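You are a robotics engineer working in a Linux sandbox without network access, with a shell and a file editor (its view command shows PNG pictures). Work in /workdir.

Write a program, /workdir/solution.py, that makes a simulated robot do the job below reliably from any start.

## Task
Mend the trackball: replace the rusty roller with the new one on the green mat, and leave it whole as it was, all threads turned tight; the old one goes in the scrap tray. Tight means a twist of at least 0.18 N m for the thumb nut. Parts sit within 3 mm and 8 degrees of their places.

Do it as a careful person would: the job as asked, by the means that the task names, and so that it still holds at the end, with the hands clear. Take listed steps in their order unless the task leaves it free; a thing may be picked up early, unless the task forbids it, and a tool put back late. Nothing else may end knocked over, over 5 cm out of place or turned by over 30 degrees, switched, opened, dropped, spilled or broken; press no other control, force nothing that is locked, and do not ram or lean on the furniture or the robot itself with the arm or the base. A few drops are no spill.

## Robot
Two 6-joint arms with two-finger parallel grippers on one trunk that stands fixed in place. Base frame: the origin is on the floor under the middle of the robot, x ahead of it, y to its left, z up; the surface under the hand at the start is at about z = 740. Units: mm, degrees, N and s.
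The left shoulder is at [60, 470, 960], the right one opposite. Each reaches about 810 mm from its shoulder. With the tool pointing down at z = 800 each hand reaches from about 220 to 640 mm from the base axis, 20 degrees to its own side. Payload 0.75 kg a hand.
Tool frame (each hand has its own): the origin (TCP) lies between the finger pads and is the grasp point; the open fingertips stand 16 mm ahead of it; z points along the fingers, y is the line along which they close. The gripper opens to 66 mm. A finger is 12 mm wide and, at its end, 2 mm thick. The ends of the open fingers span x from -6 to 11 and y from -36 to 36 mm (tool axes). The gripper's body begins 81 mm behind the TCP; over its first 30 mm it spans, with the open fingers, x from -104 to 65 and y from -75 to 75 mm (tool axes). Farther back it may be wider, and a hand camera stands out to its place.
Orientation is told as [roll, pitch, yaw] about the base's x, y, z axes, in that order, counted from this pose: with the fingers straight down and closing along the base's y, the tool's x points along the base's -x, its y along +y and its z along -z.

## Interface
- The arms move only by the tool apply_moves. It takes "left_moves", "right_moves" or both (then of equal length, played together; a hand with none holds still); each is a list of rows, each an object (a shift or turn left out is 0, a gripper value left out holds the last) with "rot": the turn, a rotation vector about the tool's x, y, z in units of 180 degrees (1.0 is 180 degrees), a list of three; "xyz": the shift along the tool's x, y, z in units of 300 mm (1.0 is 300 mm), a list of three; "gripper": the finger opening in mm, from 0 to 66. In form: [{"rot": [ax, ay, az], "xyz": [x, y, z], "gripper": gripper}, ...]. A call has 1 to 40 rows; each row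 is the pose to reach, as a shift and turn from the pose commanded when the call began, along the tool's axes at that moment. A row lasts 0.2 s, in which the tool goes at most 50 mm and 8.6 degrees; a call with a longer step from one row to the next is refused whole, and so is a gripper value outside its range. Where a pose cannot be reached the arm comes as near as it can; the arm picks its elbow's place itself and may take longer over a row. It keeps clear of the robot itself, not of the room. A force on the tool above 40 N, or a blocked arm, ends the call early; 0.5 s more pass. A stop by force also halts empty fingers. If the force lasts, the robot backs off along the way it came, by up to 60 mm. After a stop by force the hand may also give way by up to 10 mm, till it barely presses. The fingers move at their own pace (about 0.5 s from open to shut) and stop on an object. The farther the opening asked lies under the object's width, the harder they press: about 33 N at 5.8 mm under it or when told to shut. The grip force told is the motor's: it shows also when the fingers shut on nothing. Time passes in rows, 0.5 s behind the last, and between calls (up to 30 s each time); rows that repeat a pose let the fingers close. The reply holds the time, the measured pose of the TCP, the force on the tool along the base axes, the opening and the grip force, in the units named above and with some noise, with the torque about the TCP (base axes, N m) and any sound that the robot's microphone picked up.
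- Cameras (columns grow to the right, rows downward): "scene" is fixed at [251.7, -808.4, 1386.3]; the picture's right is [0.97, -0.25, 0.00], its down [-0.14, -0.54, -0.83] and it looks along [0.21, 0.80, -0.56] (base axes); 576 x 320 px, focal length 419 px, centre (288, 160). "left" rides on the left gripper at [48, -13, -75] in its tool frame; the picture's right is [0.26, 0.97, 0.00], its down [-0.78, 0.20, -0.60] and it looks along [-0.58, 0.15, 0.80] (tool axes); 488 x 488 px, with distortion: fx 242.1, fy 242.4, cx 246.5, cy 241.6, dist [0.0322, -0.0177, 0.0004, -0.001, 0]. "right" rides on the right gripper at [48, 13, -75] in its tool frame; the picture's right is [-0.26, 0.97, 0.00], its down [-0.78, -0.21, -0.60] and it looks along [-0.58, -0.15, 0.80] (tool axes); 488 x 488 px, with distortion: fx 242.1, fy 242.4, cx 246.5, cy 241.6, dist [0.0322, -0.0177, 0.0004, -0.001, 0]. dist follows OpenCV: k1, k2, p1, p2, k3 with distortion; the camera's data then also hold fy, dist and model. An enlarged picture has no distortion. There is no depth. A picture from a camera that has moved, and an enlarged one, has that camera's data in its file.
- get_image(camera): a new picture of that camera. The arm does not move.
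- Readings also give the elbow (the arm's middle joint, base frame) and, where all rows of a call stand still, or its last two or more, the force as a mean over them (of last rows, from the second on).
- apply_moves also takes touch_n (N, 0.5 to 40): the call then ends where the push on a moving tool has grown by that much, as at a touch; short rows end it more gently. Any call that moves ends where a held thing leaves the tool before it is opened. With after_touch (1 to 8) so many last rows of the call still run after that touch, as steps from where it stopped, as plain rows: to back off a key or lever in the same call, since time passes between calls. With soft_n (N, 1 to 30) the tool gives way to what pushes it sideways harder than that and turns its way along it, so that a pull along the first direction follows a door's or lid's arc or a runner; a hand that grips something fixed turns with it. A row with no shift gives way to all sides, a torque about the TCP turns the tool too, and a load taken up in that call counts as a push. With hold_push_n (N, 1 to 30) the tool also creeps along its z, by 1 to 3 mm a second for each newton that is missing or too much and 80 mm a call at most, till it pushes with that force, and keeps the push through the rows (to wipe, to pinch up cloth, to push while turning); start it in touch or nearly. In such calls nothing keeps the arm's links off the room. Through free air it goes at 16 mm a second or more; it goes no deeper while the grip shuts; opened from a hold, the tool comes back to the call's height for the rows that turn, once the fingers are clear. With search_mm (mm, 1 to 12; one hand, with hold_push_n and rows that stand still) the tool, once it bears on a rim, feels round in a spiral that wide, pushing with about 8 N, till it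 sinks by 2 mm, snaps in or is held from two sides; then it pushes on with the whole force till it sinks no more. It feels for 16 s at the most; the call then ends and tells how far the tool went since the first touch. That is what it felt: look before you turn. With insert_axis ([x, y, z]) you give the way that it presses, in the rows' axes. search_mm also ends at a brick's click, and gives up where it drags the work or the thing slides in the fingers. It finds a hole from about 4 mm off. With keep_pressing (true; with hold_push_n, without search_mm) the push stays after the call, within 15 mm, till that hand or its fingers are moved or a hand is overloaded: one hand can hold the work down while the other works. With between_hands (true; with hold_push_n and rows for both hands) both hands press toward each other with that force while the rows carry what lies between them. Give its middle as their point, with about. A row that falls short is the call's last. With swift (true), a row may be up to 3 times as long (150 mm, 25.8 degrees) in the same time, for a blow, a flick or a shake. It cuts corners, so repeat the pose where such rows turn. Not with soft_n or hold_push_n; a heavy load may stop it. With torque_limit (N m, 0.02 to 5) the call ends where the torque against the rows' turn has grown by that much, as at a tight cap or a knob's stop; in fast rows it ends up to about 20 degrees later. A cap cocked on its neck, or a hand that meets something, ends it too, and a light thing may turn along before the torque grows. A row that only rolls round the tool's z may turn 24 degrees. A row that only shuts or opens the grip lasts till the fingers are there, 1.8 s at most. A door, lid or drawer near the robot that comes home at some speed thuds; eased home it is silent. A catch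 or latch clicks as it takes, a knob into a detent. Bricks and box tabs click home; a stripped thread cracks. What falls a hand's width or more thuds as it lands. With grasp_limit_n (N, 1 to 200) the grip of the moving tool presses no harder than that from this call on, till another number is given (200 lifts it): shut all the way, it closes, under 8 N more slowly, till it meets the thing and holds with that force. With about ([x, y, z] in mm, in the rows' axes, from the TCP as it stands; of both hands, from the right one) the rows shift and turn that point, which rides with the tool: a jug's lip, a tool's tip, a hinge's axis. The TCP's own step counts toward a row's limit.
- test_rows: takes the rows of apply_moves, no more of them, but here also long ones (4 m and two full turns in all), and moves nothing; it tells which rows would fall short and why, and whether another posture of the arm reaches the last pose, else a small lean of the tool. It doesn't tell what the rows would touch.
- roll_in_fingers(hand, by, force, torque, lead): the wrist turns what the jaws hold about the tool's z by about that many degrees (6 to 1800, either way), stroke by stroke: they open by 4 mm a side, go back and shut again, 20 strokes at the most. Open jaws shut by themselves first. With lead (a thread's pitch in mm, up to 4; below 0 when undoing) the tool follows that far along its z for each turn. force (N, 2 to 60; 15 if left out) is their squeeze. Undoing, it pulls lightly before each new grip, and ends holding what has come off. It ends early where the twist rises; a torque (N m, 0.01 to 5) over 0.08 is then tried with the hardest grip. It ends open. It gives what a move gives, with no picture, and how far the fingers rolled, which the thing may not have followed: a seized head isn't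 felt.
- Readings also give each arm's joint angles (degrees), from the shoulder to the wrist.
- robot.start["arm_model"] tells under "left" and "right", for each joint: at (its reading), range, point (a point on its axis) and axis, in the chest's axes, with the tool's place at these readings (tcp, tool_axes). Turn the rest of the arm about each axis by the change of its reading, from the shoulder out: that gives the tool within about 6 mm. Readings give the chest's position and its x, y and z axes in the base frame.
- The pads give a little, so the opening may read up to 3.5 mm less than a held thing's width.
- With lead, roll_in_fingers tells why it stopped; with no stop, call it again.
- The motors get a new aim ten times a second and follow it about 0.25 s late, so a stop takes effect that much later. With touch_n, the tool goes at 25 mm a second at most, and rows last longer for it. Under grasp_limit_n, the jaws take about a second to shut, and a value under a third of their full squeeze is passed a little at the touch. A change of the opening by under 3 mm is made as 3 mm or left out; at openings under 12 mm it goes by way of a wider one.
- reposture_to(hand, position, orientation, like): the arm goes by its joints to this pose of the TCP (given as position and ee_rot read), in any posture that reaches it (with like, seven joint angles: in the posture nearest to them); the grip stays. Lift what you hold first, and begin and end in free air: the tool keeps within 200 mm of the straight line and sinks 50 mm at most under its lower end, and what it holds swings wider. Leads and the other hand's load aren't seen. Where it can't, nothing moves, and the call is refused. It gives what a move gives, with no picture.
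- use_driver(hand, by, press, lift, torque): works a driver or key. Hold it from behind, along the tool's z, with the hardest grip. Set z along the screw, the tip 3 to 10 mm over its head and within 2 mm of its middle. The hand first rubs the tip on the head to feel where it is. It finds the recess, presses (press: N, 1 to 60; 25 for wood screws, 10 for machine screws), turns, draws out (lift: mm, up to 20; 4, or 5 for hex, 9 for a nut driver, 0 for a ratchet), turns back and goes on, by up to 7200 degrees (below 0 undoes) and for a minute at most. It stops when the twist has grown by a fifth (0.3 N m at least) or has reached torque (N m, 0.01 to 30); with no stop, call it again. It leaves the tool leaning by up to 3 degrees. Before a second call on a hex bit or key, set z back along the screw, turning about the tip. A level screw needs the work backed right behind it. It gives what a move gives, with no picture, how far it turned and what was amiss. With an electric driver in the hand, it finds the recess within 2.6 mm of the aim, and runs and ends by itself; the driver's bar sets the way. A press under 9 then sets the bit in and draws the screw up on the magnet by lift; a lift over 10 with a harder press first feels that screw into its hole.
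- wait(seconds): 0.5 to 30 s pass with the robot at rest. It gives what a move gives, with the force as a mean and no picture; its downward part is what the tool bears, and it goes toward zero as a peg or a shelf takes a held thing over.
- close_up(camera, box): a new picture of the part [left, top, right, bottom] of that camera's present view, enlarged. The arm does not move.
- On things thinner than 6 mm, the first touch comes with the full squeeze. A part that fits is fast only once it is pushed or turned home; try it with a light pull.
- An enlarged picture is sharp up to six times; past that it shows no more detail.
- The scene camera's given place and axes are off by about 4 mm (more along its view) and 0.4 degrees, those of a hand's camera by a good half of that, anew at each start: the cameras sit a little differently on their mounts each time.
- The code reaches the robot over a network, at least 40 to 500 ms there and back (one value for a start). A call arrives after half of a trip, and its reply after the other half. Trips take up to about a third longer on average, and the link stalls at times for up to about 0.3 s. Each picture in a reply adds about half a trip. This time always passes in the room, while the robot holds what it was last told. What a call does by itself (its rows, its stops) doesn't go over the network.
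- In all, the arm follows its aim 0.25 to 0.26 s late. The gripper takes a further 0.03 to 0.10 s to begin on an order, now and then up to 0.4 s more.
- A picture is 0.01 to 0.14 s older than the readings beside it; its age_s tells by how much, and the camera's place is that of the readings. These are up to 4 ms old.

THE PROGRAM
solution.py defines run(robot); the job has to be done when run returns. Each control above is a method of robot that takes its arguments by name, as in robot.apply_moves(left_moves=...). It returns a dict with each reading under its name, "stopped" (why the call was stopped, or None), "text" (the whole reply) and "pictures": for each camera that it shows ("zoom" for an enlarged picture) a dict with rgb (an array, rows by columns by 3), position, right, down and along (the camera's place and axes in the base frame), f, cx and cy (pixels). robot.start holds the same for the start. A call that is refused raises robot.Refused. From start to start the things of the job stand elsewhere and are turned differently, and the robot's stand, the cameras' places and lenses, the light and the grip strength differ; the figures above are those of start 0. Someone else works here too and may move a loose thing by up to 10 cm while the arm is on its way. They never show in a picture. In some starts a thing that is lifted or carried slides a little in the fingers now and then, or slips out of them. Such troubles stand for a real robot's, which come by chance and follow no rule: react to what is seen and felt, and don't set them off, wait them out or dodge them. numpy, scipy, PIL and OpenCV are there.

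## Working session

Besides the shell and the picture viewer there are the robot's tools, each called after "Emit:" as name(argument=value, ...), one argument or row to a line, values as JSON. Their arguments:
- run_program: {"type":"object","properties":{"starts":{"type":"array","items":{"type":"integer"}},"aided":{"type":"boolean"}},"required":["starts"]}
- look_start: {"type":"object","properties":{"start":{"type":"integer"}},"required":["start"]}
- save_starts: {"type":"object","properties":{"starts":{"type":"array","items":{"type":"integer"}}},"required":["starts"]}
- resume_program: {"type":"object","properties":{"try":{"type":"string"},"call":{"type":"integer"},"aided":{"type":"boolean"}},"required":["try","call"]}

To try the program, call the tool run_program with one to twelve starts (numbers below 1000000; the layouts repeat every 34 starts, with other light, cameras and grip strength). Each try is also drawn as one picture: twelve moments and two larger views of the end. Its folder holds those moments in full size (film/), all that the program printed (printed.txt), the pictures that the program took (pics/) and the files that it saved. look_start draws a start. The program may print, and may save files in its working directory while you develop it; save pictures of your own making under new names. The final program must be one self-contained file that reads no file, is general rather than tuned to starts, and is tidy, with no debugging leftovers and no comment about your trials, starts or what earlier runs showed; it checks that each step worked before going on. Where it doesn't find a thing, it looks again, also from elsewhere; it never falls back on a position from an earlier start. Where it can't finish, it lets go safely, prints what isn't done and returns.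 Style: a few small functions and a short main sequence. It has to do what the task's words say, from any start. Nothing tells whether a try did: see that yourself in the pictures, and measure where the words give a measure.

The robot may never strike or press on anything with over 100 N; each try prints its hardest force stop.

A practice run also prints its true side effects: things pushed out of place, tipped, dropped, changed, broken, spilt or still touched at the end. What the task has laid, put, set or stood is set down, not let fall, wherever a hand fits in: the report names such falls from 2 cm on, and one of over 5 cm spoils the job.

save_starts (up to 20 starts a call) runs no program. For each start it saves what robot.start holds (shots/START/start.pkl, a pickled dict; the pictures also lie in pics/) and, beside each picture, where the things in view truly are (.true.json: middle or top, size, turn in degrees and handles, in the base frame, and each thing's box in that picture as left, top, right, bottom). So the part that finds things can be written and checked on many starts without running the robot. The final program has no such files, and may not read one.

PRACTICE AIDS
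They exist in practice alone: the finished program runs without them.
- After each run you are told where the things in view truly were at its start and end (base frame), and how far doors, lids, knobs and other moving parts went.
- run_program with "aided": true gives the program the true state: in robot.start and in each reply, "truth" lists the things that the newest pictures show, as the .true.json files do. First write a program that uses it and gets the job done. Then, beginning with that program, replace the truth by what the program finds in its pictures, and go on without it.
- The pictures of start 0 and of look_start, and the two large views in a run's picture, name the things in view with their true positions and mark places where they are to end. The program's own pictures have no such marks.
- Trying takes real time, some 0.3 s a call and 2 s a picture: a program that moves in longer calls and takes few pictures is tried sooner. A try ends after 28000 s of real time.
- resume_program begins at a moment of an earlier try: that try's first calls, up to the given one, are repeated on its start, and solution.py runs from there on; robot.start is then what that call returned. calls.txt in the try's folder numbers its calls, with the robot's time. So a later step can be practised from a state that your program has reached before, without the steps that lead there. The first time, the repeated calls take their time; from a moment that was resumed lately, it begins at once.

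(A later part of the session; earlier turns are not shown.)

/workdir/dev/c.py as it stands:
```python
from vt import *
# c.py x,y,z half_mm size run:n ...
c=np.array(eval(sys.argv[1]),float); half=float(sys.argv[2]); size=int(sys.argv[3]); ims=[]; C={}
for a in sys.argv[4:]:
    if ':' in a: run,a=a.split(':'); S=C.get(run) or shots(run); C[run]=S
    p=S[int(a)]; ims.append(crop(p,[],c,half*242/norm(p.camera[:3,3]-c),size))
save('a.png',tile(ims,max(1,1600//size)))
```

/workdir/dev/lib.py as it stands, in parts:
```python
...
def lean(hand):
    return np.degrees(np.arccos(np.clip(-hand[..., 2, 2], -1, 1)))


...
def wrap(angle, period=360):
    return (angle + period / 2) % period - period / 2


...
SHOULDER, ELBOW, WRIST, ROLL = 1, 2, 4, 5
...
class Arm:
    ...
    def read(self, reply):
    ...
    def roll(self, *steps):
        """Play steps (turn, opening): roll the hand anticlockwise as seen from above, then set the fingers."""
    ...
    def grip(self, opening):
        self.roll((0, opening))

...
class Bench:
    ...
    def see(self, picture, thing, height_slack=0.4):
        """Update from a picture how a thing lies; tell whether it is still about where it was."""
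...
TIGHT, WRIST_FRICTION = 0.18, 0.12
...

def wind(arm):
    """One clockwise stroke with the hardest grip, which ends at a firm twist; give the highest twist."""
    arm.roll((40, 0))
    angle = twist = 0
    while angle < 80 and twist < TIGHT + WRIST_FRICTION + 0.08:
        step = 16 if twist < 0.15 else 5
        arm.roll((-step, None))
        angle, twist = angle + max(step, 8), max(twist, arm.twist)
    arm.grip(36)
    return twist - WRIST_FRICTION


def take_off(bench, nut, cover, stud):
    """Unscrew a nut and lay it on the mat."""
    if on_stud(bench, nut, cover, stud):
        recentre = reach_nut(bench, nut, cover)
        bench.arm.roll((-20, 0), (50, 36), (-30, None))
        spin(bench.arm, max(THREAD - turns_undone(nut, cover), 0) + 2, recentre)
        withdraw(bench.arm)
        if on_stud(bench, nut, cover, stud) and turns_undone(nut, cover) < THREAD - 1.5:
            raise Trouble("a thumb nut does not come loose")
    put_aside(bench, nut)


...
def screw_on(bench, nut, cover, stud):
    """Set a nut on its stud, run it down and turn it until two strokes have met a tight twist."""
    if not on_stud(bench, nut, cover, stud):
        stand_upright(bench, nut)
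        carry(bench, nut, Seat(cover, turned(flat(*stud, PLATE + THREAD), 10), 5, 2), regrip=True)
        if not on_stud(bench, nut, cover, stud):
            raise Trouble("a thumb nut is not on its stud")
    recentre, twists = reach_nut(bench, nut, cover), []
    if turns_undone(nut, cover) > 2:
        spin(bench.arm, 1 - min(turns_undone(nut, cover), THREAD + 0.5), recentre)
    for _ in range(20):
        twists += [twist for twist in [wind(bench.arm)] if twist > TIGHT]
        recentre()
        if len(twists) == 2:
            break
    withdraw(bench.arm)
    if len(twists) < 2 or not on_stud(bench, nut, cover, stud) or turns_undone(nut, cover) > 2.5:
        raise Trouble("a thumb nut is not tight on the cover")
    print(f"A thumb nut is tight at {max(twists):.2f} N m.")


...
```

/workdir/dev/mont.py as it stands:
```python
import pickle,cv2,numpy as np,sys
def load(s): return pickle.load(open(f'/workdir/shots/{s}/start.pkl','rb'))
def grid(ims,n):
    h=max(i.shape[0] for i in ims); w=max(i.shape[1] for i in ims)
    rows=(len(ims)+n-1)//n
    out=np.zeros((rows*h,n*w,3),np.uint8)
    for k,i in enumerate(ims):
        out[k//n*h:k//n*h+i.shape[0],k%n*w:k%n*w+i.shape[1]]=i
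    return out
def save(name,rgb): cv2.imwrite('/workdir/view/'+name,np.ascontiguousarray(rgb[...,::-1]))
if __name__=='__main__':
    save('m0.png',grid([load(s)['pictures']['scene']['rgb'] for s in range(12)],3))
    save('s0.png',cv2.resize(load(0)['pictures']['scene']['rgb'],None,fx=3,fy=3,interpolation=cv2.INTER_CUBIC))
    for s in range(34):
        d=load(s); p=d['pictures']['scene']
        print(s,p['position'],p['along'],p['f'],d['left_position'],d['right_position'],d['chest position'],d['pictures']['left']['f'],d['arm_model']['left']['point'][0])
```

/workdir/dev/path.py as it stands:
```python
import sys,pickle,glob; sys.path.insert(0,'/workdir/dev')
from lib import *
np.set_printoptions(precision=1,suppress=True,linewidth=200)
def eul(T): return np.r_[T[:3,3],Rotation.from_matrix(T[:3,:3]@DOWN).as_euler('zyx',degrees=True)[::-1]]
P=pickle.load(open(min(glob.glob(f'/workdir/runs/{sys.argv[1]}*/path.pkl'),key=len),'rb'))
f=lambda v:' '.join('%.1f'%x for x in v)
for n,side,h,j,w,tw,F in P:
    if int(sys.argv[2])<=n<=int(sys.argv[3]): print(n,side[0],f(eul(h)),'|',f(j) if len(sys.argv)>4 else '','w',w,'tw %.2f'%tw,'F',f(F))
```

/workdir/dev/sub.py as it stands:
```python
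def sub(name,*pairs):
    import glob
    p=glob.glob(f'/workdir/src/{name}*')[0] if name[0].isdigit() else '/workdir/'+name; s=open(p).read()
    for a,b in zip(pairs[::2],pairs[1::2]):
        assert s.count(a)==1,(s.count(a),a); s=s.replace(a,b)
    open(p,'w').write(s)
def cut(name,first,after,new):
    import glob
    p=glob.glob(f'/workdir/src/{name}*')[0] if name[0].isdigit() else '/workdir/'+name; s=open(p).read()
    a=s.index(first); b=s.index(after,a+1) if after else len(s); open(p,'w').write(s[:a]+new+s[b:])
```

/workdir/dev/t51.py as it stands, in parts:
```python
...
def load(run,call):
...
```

```bash
cd /workdir; awk '/TROUBLE 592/{f=1} /TROUBLE 832/{f=0} f' runs/032_start26/notes.txt | grep -vE 'see .* (scrap|case)' | cut -c1-150 | head -60; cd dev; python3 c.py 12,18,22 40 390 032_start26:622 624 626 632
```

```text
TROUBLE 592 the left arm was stopped: stopped in row 4 (left hand): the held thing left the tool; the commanded pose is now the measured one
free_hand 592 l
bring 601 rusty roller l
  see 607 rusty roller  NOT FOUND true [12.  20.  23.5] 33.0 149
  see 609 rusty roller  NOT FOUND true [12.  20.  23.5] 33.0 149
  see 615 rusty roller  [  16.4   23.3    8.2 -139.8] true [12.  20.  23.5] 33.0 149
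  PINPOINT 626 rusty roller 8.19816869375707 -> [ 9.7 18.3 16.6]
  -> left cost inf save inf [  0.5   0.    5.3  -0.  -24.    0. ]
  -> left cost 12.9 save 10.4 [ -0.6   0.    4.1  -0.   15.  180. ]
surround 629 rusty roller l
  see 632 rusty roller  [   9.8   19.3   16.3  -16.2   23.1 -143.4] true [12.  20.  23.5] 33.0 149
take 640 rusty roller l
TROUBLE 641 the fingers did not close on the rusty roller
free_hand 641 l
bring 647 rusty roller l
  see 654 rusty roller  [   9.5   19.5   16.3  -16.2   23.1 -143.4] true [12.  21.  23.5] 33.0 149
  -> left cost inf save inf [  0.5   0.    5.3  -0.  -24.    0. ]
  -> left cost 14.0 save 10.5 [ -0.6   0.    4.1  -0.   15.  180. ]
surround 656 rusty roller l
   jump 659 [-0.7  1.  -1.8]
  see 659 rusty roller  [   9.3   20.2   16.2  -16.2   23.1 -145.4] true [12.  21.  23.5] 33.0 149
take 672 rusty roller l
TROUBLE 673 the fingers did not close on the rusty roller
free_hand 673 l
bring 680 rusty roller l
  see 687 rusty roller  [   9.3   20.2   16.2  -16.2   23.1 -145.4] true [11.  22.  23.5] 34.0 147
  -> left cost inf save inf [  0.5   0.    5.3  -0.  -24.    0. ]
  -> left cost 15.0 save 9.3 [ -0.4  -0.1   5.1  -4.   15.  180. ]
surround 689 rusty roller l
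  see 692 rusty roller  [   9.    20.7   16.2  -16.2   23.1 -141.4] true [11.  22.  23.5] 34.0 147
take 706 rusty roller l
  width 10.7 grasp [  1.5   0.    6.7  -3.6  15.1 179.9]
set_down 712 l
   ! 713 ['stopped in row 11 (left hand): the held thing left the tool; the commanded pose is now the measured one']
TROUBLE 713 the left arm was stopped: stopped in row 11 (left hand): the held thing left the tool; the commanded pose is now the measured one
free_hand 713 l
bring 722 rusty roller l
  see 727 rusty roller  [ -86.   -59.4    0.  -179.8] true [-86.  -58.    7.5] -2.0 163
  -> right cost 55.5 save 2.2 [ 0.1 -0.1  5.4 -4.  -3.   0. ]
surround 727 rusty roller r
   jump 730 [-0.5 -0.3 -2. ]
  see 730 rusty roller  [-87.2 -58.6   0.  178.2] true [-86.  -58.    7.5] -2.0 163
  settle 731 +13 () [-1.1 -0.3  1.  -0.2  0.  -0.1]
take 744 rusty roller r
  width 10.7 grasp [-0.   0.2 10.  -3.8 -3.  -0.1]
set_down 754 r
  hold 758 None [-0.   0.2 10.  -3.8 -3.  -0.1] at [  10.8 -202.6   32.2] true [ 17.  -21.   22.5] 151.0 11
  hold 761 None [-0.   0.2 10.  -3.8 -3.  -0.1] at [   7.7 -203.5   14.2] true [ 17.  -21.   22.5] 151.0 11
bring 786 new roller r
  see 793 new roller  [-161.8 -214.8   -7.2   44.5] true [-162.  -215.     0.5] -137.0 153
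  -> left cost 22.1 save 20.8 [ -0.2  -0.3   5.2 -12.    9.    0. ]
  -> right cost 1.5 save 1.4 [ 0.  0.  4. -0.  0.  0.]
surround 795 new roller r
  see 798 new roller  [-162.1 -214.9   -7.2   42.5] true [-162.  -215.     0.5] -137.0 153
take 806 new roller r
  width 10.7 grasp [ 0.1 -0.   3.8 -0.1  0.2 -0.1]
set_down 814 r
  -> left cost 6.2 save 3.6 [ -0.1  -0.1   5.4  -4.    3.  180. ]
surround 829 new roller l
  see 832 new roller  NOT FOUND true [-74.  -72.    7.5] -154.0 151Traceback (most recent call last):
  File "/workdir/dev/c.py", line 6, in <module>
    p=S[int(a)]; ims.append(crop(p,[],c,half*242/norm(p.camera[:3,3]-c),size))
      ~^^^^^^^^
KeyError: 624
```

```bash
cd /workdir/dev; python3 path.py 032_start26 636 643; python3 path.py 032_start26 671 674; python3 path.py 032_start26 705 713; python3 path.py 032_start26 743 746; ls ../runs/032_start26/look_06[1-3]*; python3 c.py 12,18,22 40 390 032_start26:615 626 632 659; grep -B12 -A3 'TROUBLE 353' ../runs/032_start26/notes.txt | cut -c1-140
```

```text
636 l 12.1 20.4 30.2 -7.6 10.4 34.0 |  w 23.7 tw 0.03 F 9.4 -6.8 0.7
637 l 12.1 20.4 27.5 -7.4 10.7 33.9 |  w 23.7 tw 0.01 F -17.4 11.1 -1.6
638 l 12.6 20.2 24.1 -7.4 10.5 33.8 |  w 23.7 tw 0.01 F 0.4 -0.5 -0.4
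639 l 12.0 19.9 22.1 -7.4 10.6 34.1 |  w 23.7 tw -0.05 F -16.2 12.4 0.1
640 l 12.0 20.1 20.4 -7.3 10.5 34.0 |  w 23.7 tw 0.04 F 14.0 -10.8 0.2
641 l 12.0 19.3 20.4 -7.5 10.4 34.0 |  w 19.5 tw 0.03 F 7.5 -5.9 -0.3
642 l 11.1 19.8 21.9 -7.3 10.7 33.7 |  w 31.5 tw 0.04 F 0.6 -1.1 0.1
643 l 11.9 19.6 25.6 -7.3 10.6 33.6 |  w 31.5 tw -0.02 F -13.9 8.3 -2.3
671 l 10.5 20.8 19.8 -7.7 10.3 32.1 |  w 24.6 tw 0.06 F 8.7 -8.4 -1.8
672 l 11.0 21.1 19.9 -7.8 10.3 32.0 |  w 24.8 tw 0.08 F 12.0 -11.4 -2.4
673 l 11.6 20.2 20.2 -8.0 10.1 32.0 |  w 19.5 tw 0.12 F 16.0 -15.0 -0.9
674 l 12.3 24.5 21.6 -7.2 10.3 31.6 |  w 31.5 tw 0.01 F 1.1 -0.3 -1.0
705 l 10.4 22.7 20.5 -3.8 13.0 34.1 |  w 24.1 tw -0.03 F -12.0 6.0 -3.1
706 l 10.5 22.6 21.9 -3.8 13.1 34.1 |  w 23.7 tw 0.04 F -14.9 9.1 -1.2
707 l 10.4 21.8 22.9 -3.9 13.1 34.1 |  w 10.7 tw -0.01 F -12.9 8.1 2.0
708 l 10.7 21.7 25.0 -3.9 13.0 33.8 |  w 10.7 tw 0.04 F 18.3 -15.4 -4.6
709 l 11.7 22.5 32.2 -3.8 12.8 33.9 |  w 10.7 tw -0.00 F -16.0 11.3 -3.1
710 l 11.1 22.4 34.7 -3.8 13.1 33.9 |  w 10.7 tw -0.01 F -7.8 5.4 -4.9
711 l 11.6 21.4 40.9 -4.1 12.9 34.0 |  w 10.7 tw 0.00 F 1.8 -0.9 -1.7
712 l 7.4 22.5 82.0 11.7 -9.7 36.0 |  w 10.7 tw 0.02 F 11.3 -11.9 -1.8
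713 l -68.0 -71.7 79.0 -3.3 -10.3 -28.5 |  w 0.0 tw 0.01 F -4.9 5.8 -1.5
743 r -89.1 -60.5 1.7 3.6 2.9 178.1 |  w 23.5 tw -0.01 F 14.2 21.4 1.7
744 r -88.4 -58.8 6.5 3.9 2.9 178.1 |  w 23.7 tw 0.01 F -4.2 -4.6 -0.8
745 r -87.1 -56.9 10.2 4.2 2.7 178.1 |  w 10.7 tw 0.04 F -11.9 -16.6 0.2
746 r -87.0 -57.2 10.3 4.1 2.7 178.1 |  w 10.7 tw 0.00 F 3.6 6.3 -1.5
../runs/032_start26/look_0611.png
../runs/032_start26/look_0613.png
../runs/032_start26/look_0615.png
../runs/032_start26/look_0618.png
../runs/032_start26/look_0622.png
../runs/032_start26/look_0626.png
../runs/032_start26/look_0629.png
../runs/032_start26/look_0632.png
  see 296 thumb nut  [ 80.3 -48.5  56.3   1. ] true [ 80.  -48.   63.5] 176.0 0
  see 299 thumb nut  [ 79.9 -48.5  56.3   0.2] true [ 79.  -48.   63.5] -57.0 0
  see 307 thumb nut  [ 80.  -48.1  56.2   0. ] true [ 80.  -48.   63.5] 53.0 0
  see 320 cover  [31.5 -0.4 47.2  0.9] true [31.   0.  52.5] -89.0 0
  see 322 cover  [31.4 -0.2 47.3  1. ] true [31.   0.  52.5] -89.0 0
  meas 322 thumb nut [ 80.  -48.   56.6   1. ] true [ 80.  -48.   63.5] 53.0 0
put_aside 322 thumb nut l
  see 324 thumb nut  [ 80.3 -48.1  56.2   1.1] true [ 80.  -48.   63.5] 53.0 0
  -> left cost 18.2 save 6.6 [  0.7  -0.6   6.  -11.8 -13.7 -41.4]
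surround 326 thumb nut l
  see 328 thumb nut  [ 80.3 -47.8  56.    2.8] true [ 80.  -48.   63.5] 53.0 0
take 333 thumb nut l
TROUBLE 353 the thumb nut does not come free
free_hand 353 l
take_off 353 thumb nut cover l
  see 355 cover  [31.4 -0.1 47.4  0.9] true [31.   0.  52.5] -89.0 0
```

View /workdir/view/a.png

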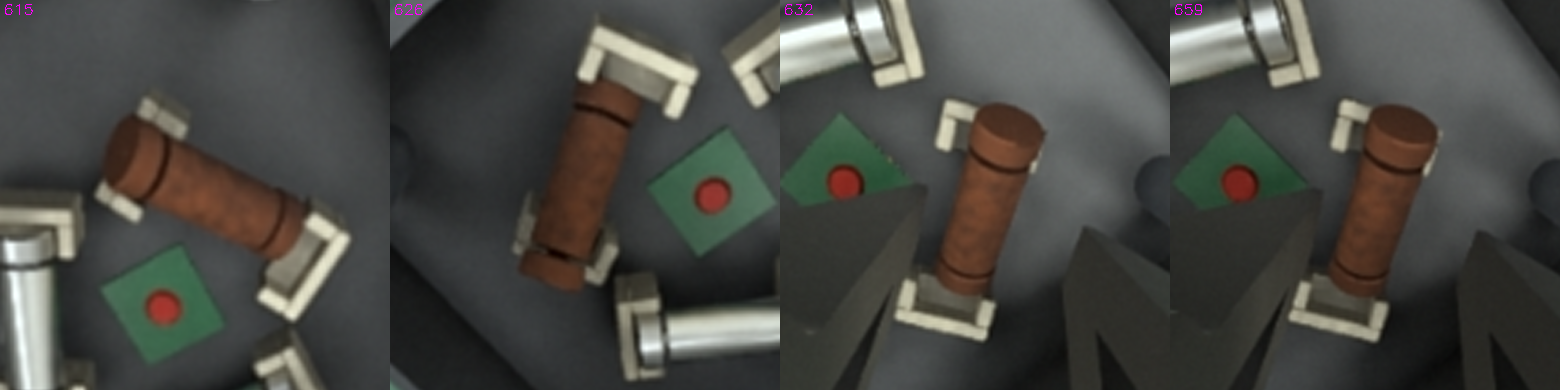

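```bash
cd /workdir/dev; cat > t61.py <<'E'
import sys,re,pickle,glob
from vt import *
for d in sorted(sum([glob.glob(f'/workdir/runs/{r}') for r in sys.argv[1:]],[])):
    t=open(d+'/notes.txt').read(); P={p[0]:p for p in pickle.load(open(d+'/path.pkl','rb'))}
    for part in t.split('\nscrew_on')[1:]:
        W=re.findall(r'wind (\d+) (\S+)\n(?:   jump.*\n)?  see.*?(?:true \[.*?\] (\S+) \d+)?\s*$',part,re.M)
        if not W: continue
        p=P[int(W[0][0])]; print(d.split('/')[-1],p[1],'lean %.0f'%lean(p[2]))
        for i,(n,tw,yaw) in list(enumerate(W))[-4:]:
            n=int(n)-1; s=[]
            while P[n][4]<28: s.insert(0,'%.0f'%(100*P[n][5])); n-=1
            print('    turned %4s'%(int(wrap(float(W[i-1][2])-float(yaw))) if i and yaw else ''),*s)
E
python3 t61.py '032_start2[4568]' 032_start12 032_start14
```

```text
032_start12 left lean 0
    turned   74 -5 4 1 4 15 12 12
    turned   80 -4 8 5 8 12 12
    turned   27 -7 20 26 29 27 17 16 29 39
    turned    5 -7 25 37 45
032_start12 right lean 13
    turned   77 1 8 10 15 21 11 19
    turned   61 -6 8 3 20 15 16 14 15
    turned   44 -8 8 4 33 40
    turned    6 -11 19 19 31 39
032_start14 left lean 0
    turned   80 -1 11 10 6 7 3
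    turned   80 -3 8 12 8 1 10
    turned   33 -4 16 11 21 25 23 27 9 27 34
    turned    4 -10 10 59
032_start14 left lean 12
    turned   79 -4 2 4 7 12 14
    turned   63 -5 -0 13 15 8 15 14 25
    turned   64 -1 -5 8 9 27 25 31
    turned   17 -16 27 25 29 36 40
032_start24 left lean 1
    turned   82 -1 -0 8 6 1 11
    turned   68 -5 5 1 13 18 20 16
    turned   10 2 34 15 5 27 42
    turned    3 -5 46
032_start24 left lean 18
    turned   69 -12 15 3 12 14 31
    turned   67 -5 11 14 17 12 15 25 16
    turned   76 -12 9 13 13 26 29 15
    turned   67 -6 1 13 13 28 29 34
032_start25 left lean 0
    turned   80 -5 7 6 10 7 5
    turned   79 -1 3 13 2 10 1
    turned   74 -3 10 11 14 21 30 42
    turned    6 -5 37 39
032_start25 left lean 19
    turned   61 -11 1 -3 17 20 21 31 19
    turned   68 4 8 4 14 15 17
    turned   80 -11 3 15 7 15 14 8
    turned   42 -20 4 10 29 30 46
032_start26 left lean 0
    turned   80 -2 8 9 7 5 6
    turned   67 -6 14 13 16 7 20 17 24
    turned    8 -2 38
    turned    6 -2 32 33 47
032_start26 left lean 19
    turned      -20 6 5 19 22 22 21 17
    turned   61 -7 2 11 17 19 30 17 19
    turned   60 -8 11 7 20 20 21 17 18
    turned   60 -13 2 8 17 22 30 27 17
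032_start28 left lean 1
    turned   82 4 1 9 0 4 10
    turned   79 -11 2 1 5 4 10
    turned   44 -2 10 21 28 37 46
    turned    1 -11 52
032_start28 right lean 9
    turned   73 -3 4 7 11 22 15 13
    turned   76 -0 4 5 5 15 9 13
    turned   39 -6 16 16 18 15 11 23 30 31 36
    turned    4 -21 13 43
```

```bash
cd /workdir; PYTHONPATH=dev python3 - <<'E'
from sub import *
cut('80','def wind','def take_off','''def wind(arm):
    """One clockwise stroke with the hardest grip, which ends at a firm twist; give the twist met at its outset.

    Only that one tells of the thread, since a leaning hand binds on the nut as the stroke goes on.
    """
    arm.roll((40, 0))
    start, angle, twist, outset = arm.joints[ROLL], 0, 0, 0
    while angle < 80 and twist < TIGHT + WRIST_FRICTION + 0.08:
        step = 16 if twist < 0.15 else 5
        arm.roll((-step, None))
        angle, twist = angle + max(step, 8), max(twist, arm.twist)
        if abs(arm.joints[ROLL] - start) < 18:
            outset = twist
    arm.grip(36)
    return outset - WRIST_FRICTION


''')
sub('80','for _ in range(20)','for _ in range(24)')
E
grep -B14 -A22 'TROUBLE 735' runs/032_start28/notes.txt | cut -c1-150; grep -E 'see .* (cover|case)' runs/032_start28/notes.txt | awk 'NR%6==1' | cut -c1-100;  python3 dev/path.py 032_start28 706 736 | awk 'NR%2'
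```

```text
  see 676 ball  [ 44.4 -12.8  14.5   4. ] true [ 44.  -13.   39.5] -100.0 2
bring 676 cover l
  see 678 case  [ 44.4 -12.8   0.3 -11.7] true [ 44.  -13.   30.5] -102.0 0
  see 680 cover  [-31.4 190.1   1.  -14.7] true [-31.  190.    6.5] -105.0 0
  -> left cost 4.2 save 1.7 [  0.2  -0.1   5.9  -3.   -5.2 -30.1]
surround 680 cover l
  see 683 cover  [-31.6 190.1   1.2 -14.9] true [-31.  190.    6.5] -105.0 0
take 691 cover l
  width 55.4 grasp [  0.6  -0.3   6.7  -3.3  -5.1 -30.2]
set_down 698 l
  hold 701 None [  0.2  -0.1   6.5  -3.3  -5.4 -30.4] at [45.  -9.2 75.3] true [45.  -9.  80.5] -102.0 1
  hold 703 None [  0.3  -0.1   6.5  -3.3  -5.4 -30.5] at [ 43.7 -10.   67.9] true [ 44.  -10.   73.5] -102.0 1
  settle 703 +12 (0.4, 1.5) [ 0.4 -0.2  0.5 -0.1  0.1 -0.3]
  settle 715 +20 (0.8,) [ 0.9 -0.3 15.1 -0.8 -0.7 -0.1]
TROUBLE 735 the cover does not go down into its place
free_hand 735 l
  -> left cost 0.8 save 0.0 [  0.3  -0.1   6.5  -3.3  -5.4 -30.5]
set_down 740 l
  settle 743 +12 (2,) [ 0.7 -0.2  1.6 -0.3 -0.3  0.1]
bring 763 cover l
  see 766 case  [ 44.5 -12.7   0.2 -11.7] true [ 44.  -13.   30.5] -102.0 0
  see 768 cover  [-34.4 185.9   1.  -13. ] true [-34.  186.    6.5] -103.0 0
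  -> left cost 4.2 save 1.7 [  0.2  -0.1   5.9  -3.   -5.2 -30.1]
surround 768 cover l
   jump 771 [-1.1 -0.5 -0.5]
  see 771 cover  [-34.5 185.9   1.3 -13.1] true [-34.  186.    6.5] -103.0 0
take 780 cover l
  width 55.4 grasp [  0.5  -0.3   6.5  -3.3  -5.3 -30.4]
set_down 787 l
  hold 790 None [  0.8  -0.5   6.7  -3.4  -5.5 -30.5] at [42.3 -8.7 73.9] true [42.  -9.  79.5] -101.0 1
  hold 792 None [  0.8  -0.5   6.7  -3.4  -5.5 -30.5] at [ 43.1 -10.1  71.3] true [ 43.  -10.   77.5] -102.0 0
  see 812 case  NOT FOUND true [ 44.  -13.   30.5] -102.0 0
  see 812 cover  [ 44.5 -13.6  47.2 -11.6] true [ 44.  -14.   52.5] -102.0 0
screw_on 812 thumb nut cover l
  see 814 cover  [ 44.3 -13.6  47.3 -11.6] true [ 44.  -14.   52.5] -102.0 0
  see 816 cover  [ 44.5 -13.6  47.3 -11.5] true [ 44.  -14.   52.5] -102.0 0
  meas 816 thumb nut none true [-99.   -7.    7.5] -127.0 0
  see 41 cover  [30.1 -0.2 47.2  0. ] true [30.   0.  52.5] -90.0 0
  see 180 cover  [30.7 -0.8 47.1  0.1] true [31.  -1.  52.5] -90.0 0
  see 379 cover  [ 44.4 -12.5  47.2 -11.4] true [ 44.  -12.   52.5] -101.0 0
  see 598 case  [ 44.2 -12.7   0.1 -11.8] true [ 44.  -13.   30.5] -102.0 0
  see 662 case  [ 44.6 -12.5   0.2 -11.7] true [ 44.  -13.   30.5] -102.0 0
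  see 768 cover  [-34.4 185.9   1.  -13. ] true [-34.  186.    6.5] -103.0 0
  see 818 cover  [ 44.4 -13.7  47.3 -11.6] true [ 44.  -14.   52.5] -102.0 0
  see 871 cover  [ 44.1 -13.1  47.4 -11.7] true [ 44.  -14.   52.5] -102.0 0
  see 1034 cover  [ 45.  -12.5  47.3 -12.4] true [ 45.  -13.   52.5] -102.0 0
  see 1096 cover  [ 45.  -12.7  47.3 -12.4] true [ 45.  -13.   52.5] -102.0 0
706 l 44.1 -13.0 71.2 -4.5 -4.3 -42.2 |  w 55.4 tw -0.03 F 3.9 -3.0 -2.4
708 l 45.7 -13.1 74.4 -4.4 -4.7 -41.9 |  w 55.1 tw -0.06 F -13.2 15.1 -4.8
710 l 43.9 -14.0 73.8 -4.4 -4.6 -42.2 |  w 55.1 tw 0.06 F -12.4 15.6 -3.9
712 l 44.1 -13.3 68.1 -4.1 -4.6 -42.4 |  w 55.1 tw -0.12 F 18.0 -20.3 0.3
714 l 45.6 -12.0 73.0 -4.3 -4.7 -41.7 |  w 55.1 tw -0.03 F 0.8 0.3 -0.4
716 l 45.7 -14.1 69.7 -4.4 -4.7 -42.2 |  w 55.1 tw 0.02 F 12.2 -14.1 5.7
718 l 45.2 -13.8 69.7 -4.6 -4.8 -42.2 |  w 55.1 tw -0.04 F 17.5 -19.9 7.2
720 l 45.0 -13.4 69.9 -4.6 -4.7 -42.2 |  w 55.1 tw -0.05 F -12.1 14.5 1.0
722 l 44.9 -13.8 69.4 -4.7 -4.9 -42.2 |  w 55.1 tw -0.10 F 5.4 -5.1 9.1
724 l 44.7 -13.7 69.5 -4.7 -4.8 -42.1 |  w 55.1 tw -0.01 F -17.6 19.7 3.0
726 l 44.7 -14.3 69.2 -5.1 -5.1 -42.2 |  w 55.1 tw -0.00 F -13.6 14.0 5.6
728 l 44.8 -14.4 69.3 -5.0 -5.1 -42.2 |  w 55.1 tw -0.05 F -17.6 17.6 2.2
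730 l 44.9 -14.4 69.1 -5.2 -5.2 -42.2 |  w 55.1 tw 0.07 F 15.8 -20.1 10.7
732 l 44.7 -13.0 69.0 -4.9 -5.1 -42.1 |  w 55.1 tw 0.00 F -16.0 17.6 4.9
734 l 45.5 -13.3 69.0 -5.1 -5.3 -42.3 |  w 55.1 tw -0.13 F -6.3 6.0 10.8
736 l 45.6 -11.9 69.0 -5.1 -5.4 -42.2 |  w 55.1 tw 0.03 F 16.8 -18.1 -0.8
```

```bash
cd /workdir; awk '/see 180 cover/{f=1} /see 379/{f=0} f' runs/032_start28/notes.txt | cut -c1-110 | head -50; python3 dev/path.py 032_start28 196 232
```

```text
  see 180 cover  [30.7 -0.8 47.1  0.1] true [31.  -1.  52.5] -90.0 0
  see 183 cover  [30.8 -0.3 47.  -0.2] true [31.  -1.  52.5] -90.0 0
  meas 183 thumb nut [ 78.7 -48.3  50.9  -0.2] true [ 79.  -49.   57.5] -90.0 0
  -> right cost 21.0 save 0.0 [ 0.5  0.6  5.2  9.2 -7.7 50.6]
surround 183 thumb nut r
  see 185 thumb nut  [ 78.9 -48.5  50.8   0.6] true [ 79.  -49.   57.5] -90.0 0
spin 191 r
  see 193 thumb nut  [ 79.8 -47.7  51.1   0.2] true [ 79.  -48.   57.5] 97.0 0
  see 198 thumb nut  [ 80.2 -47.4  51.4   0.5] true [ 80.  -48.   58.5] -134.0 0
  see 202 thumb nut  [ 79.4 -49.5  51.6  -0.5] true [ 79.  -50.   58.5] -18.0 0
  see 209 thumb nut  [ 79.2 -50.1  52.1  -0.7] true [ 79.  -51.   59.5] 130.0 0
  see 211 thumb nut  [ 79.8 -49.9  52.6  -0.7] true [ 79.  -50.   59.5] -92.0 0
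  see 221 thumb nut  [ 80.3 -49.2  53.   -0.2] true [ 80.  -50.   59.5] 41.0 0
  see 225 thumb nut  [ 80.8 -50.4  53.2  -0.1] true [ 80.  -51.   60.5] 169.0 0
  see 228 thumb nut  [ 79.9 -53.   53.5  -0.7] true [ 79.  -53.   60.5] -48.0 0
  see 232 thumb nut  [ 80.2 -54.7  53.6  -1.2] true [ 79.  -55.   60.5] 73.0 0
  see 235 thumb nut  [ 80.3 -54.3  54.4  -1.8] true [ 80.  -55.   61.5] -142.0 0
  see 237 thumb nut  [ 80.3 -54.8  54.6  -2.6] true [ 80.  -55.   61.5] -16.0 0
  see 239 thumb nut  [ 81.2 -53.8  55.1  -3. ] true [ 81.  -54.   62.5] 133.0 0
  see 246 thumb nut  [ 82.  -53.5  55.4  -2.8] true [ 81.  -54.   62.5] -89.0 0
  see 249 thumb nut  [ 81.3 -54.5  55.8  -3.4] true [ 81.  -55.   62.5] 42.0 0
  see 252 thumb nut  [ 81.1 -57.   56.1  -3.4] true [ 80.  -57.   63.5] 162.0 0
  see 256 thumb nut  [ 80.8 -58.3  56.6  -3.4] true [ 80.  -59.   63.5] -80.0 0
  see 259 thumb nut  [ 82.7 -57.6  56.5  -3.3] true [ 82.  -58.   63.5] 51.0 0
  see 263 thumb nut  [ 82.9 -57.4  56.5  -3.5] true [ 82.  -58.   63.5] -167.0 0
  see 267 thumb nut  [ 82.8 -58.   56.4  -3.7] true [ 82.  -58.   63.5] -17.0 0
   ! 269 ['stopped in row 14 (right hand): the held thing left the tool; the commanded pose is now the measure
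TROUBLE 269 the right arm was stopped: stopped in row 14 (right hand): the held thing left the tool; the comma
free_hand 269 r
take_off 277 thumb nut cover r
  see 280 cover  [ 40.8 -12.9  47.2 -11.6] true [ 40.  -13.   52.5] -102.0 0
  see 283 cover  [ 40.9 -12.2  47.3 -12. ] true [ 40.  -13.   52.5] -102.0 0
  meas 283 thumb nut [ 77.6 -69.   56.9 -12. ] true [ 77.  -70.   63.5] -39.0 0
  -> right cost 7.5 save 0.0 [ 0.3  0.6  4.8  7.8 -4.5 60.3]
surround 283 thumb nut r
  see 285 thumb nut  [ 77.6 -69.3  56.9 -11.7] true [ 77.  -70.   63.5] -39.0 0
spin 300 r
  see 302 thumb nut  [ 81.4 -68.7  56.5 -11.1] true [ 81.  -69.   63.5] 132.0 0
  see 306 thumb nut  [ 81.6 -68.6  56.6 -11.3] true [ 81.  -69.   63.5] -77.0 0
  see 308 thumb nut  [ 81.7 -68.4  56.8 -10.6] true [ 81.  -69.   63.5] 70.0 0
  see 310 thumb nut  [ 81.3 -68.5  56.7 -10.4] true [ 81.  -69.   63.5] -141.0 0
  see 315 thumb nut  [ 82.5 -68.9  56.4 -10.4] true [ 82.  -69.   63.5] 13.0 0
  see 327 cover  [ 44.3 -12.1  47.2 -11.4] true [ 44.  -12.   52.5] -101.0 0
  see 330 cover  [ 44.4 -11.8  47.4 -11.7] true [ 44.  -12.   52.5] -101.0 0
  meas 330 thumb nut [ 82.  -69.   57.2 -11.7] true [ 82.  -69.   63.5] 13.0 0
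put_aside 330 thumb nut r
  see 332 thumb nut  [ 82.  -68.7  57.1 -11.3] true [ 82.  -69.   63.5] 13.0 0
  -> right cost 6.2 save 1.4 [ 0.2  0.4  4.4  5.2 -3.  60.1]
surround 334 thumb nut r
  see 336 thumb nut  [ 82.1 -68.9  57.2 -10.6] true [ 82.  -69.   63.5] 13.0 0
196 r 80.2 -47.6 56.1 9.5 -7.8 51.1 |  w 36.4 tw -0.00 F -9.9 -12.2 -1.3
197 r 80.8 -45.0 59.5 9.9 -8.1 51.6 |  w 36.0 tw 0.02 F 3.4 3.5 1.5
199 r 81.1 -46.3 58.0 9.7 -8.0 51.0 |  w 36.0 tw -0.01 F 1.8 0.6 -1.7
200 r 80.3 -47.0 54.7 9.5 -7.7 51.2 |  w 36.0 tw 0.04 F 0.5 0.4 -0.3
201 r 81.4 -47.1 55.6 9.7 -7.9 51.2 |  w 36.0 tw -0.00 F 13.2 12.7 1.0
203 r 81.1 -47.2 55.5 9.7 -7.9 51.1 |  w 36.0 tw -0.01 F 11.7 12.0 -1.4
204 r 79.1 -49.2 54.8 9.1 -7.4 51.1 |  w 36.0 tw 0.01 F -3.4 -5.4 -2.3
205 r 78.7 -49.1 54.9 9.0 -7.4 51.4 |  w 36.0 tw 0.04 F 3.1 3.1 -1.0
206 r 80.3 -47.6 56.1 9.5 -7.7 51.1 |  w 36.0 tw 0.02 F -2.6 -2.8 -0.5
207 r 79.2 -48.4 55.8 9.2 -7.5 51.1 |  w 36.0 tw 0.01 F -11.6 -12.7 -2.9
208 r 79.1 -49.1 55.4 9.2 -7.4 51.6 |  w 36.4 tw 0.01 F 4.1 4.7 0.5
210 r 78.6 -49.3 54.0 9.2 -7.4 51.5 |  w 35.7 tw 0.04 F -2.0 -2.6 -1.5
212 r 79.7 -48.8 56.8 9.2 -7.6 51.4 |  w 35.7 tw 0.01 F -11.9 -13.1 -1.8
213 r 79.7 -48.5 53.1 9.5 -7.7 51.0 |  w 35.7 tw 0.04 F 16.8 18.2 0.1
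214 r 79.2 -49.5 54.0 9.2 -7.6 51.1 |  w 35.7 tw -0.02 F -8.0 -8.8 -3.8
215 r 80.9 -48.2 58.6 9.6 -7.9 51.1 |  w 35.7 tw 0.05 F -12.3 -13.0 -2.2
216 r 82.1 -47.5 58.6 9.8 -8.1 51.1 |  w 35.7 tw 0.07 F 13.6 14.8 -0.1
217 r 78.9 -50.0 54.3 9.3 -7.5 51.5 |  w 35.7 tw 0.00 F -3.8 -4.6 -1.9
218 r 81.5 -48.2 56.9 9.7 -8.1 51.1 |  w 35.7 tw 0.02 F 15.1 15.9 -1.4
219 r 80.0 -48.9 56.4 9.5 -7.7 51.0 |  w 35.7 tw 0.04 F -8.4 -8.4 -3.4
220 r 81.7 -47.0 61.4 9.8 -8.1 51.4 |  w 36.0 tw 0.09 F -11.2 -10.4 -1.0
222 r 80.7 -47.8 59.7 9.7 -7.8 51.3 |  w 36.0 tw 0.02 F -11.4 -12.7 -2.5
223 r 80.0 -48.3 54.2 9.4 -7.7 50.9 |  w 36.0 tw 0.05 F 7.8 7.5 -0.4
224 r 81.6 -48.5 55.9 9.6 -7.9 51.1 |  w 36.4 tw 0.06 F 4.8 5.8 0.4
226 r 81.4 -48.8 54.7 9.6 -7.8 51.1 |  w 36.4 tw 0.05 F 14.2 15.2 -0.1
227 r 80.5 -48.1 56.8 9.5 -7.7 51.2 |  w 36.0 tw 0.06 F 9.5 9.2 0.1
229 r 79.7 -49.6 55.2 9.2 -7.5 51.1 |  w 36.0 tw -0.01 F -2.2 -2.2 -1.2
230 r 80.5 -50.9 54.6 9.1 -7.5 51.1 |  w 36.0 tw -0.02 F 13.9 14.7 0.9
231 r 81.7 -53.3 53.6 8.9 -7.6 51.4 |  w 36.0 tw 0.02 F 14.5 14.9 0.2
```

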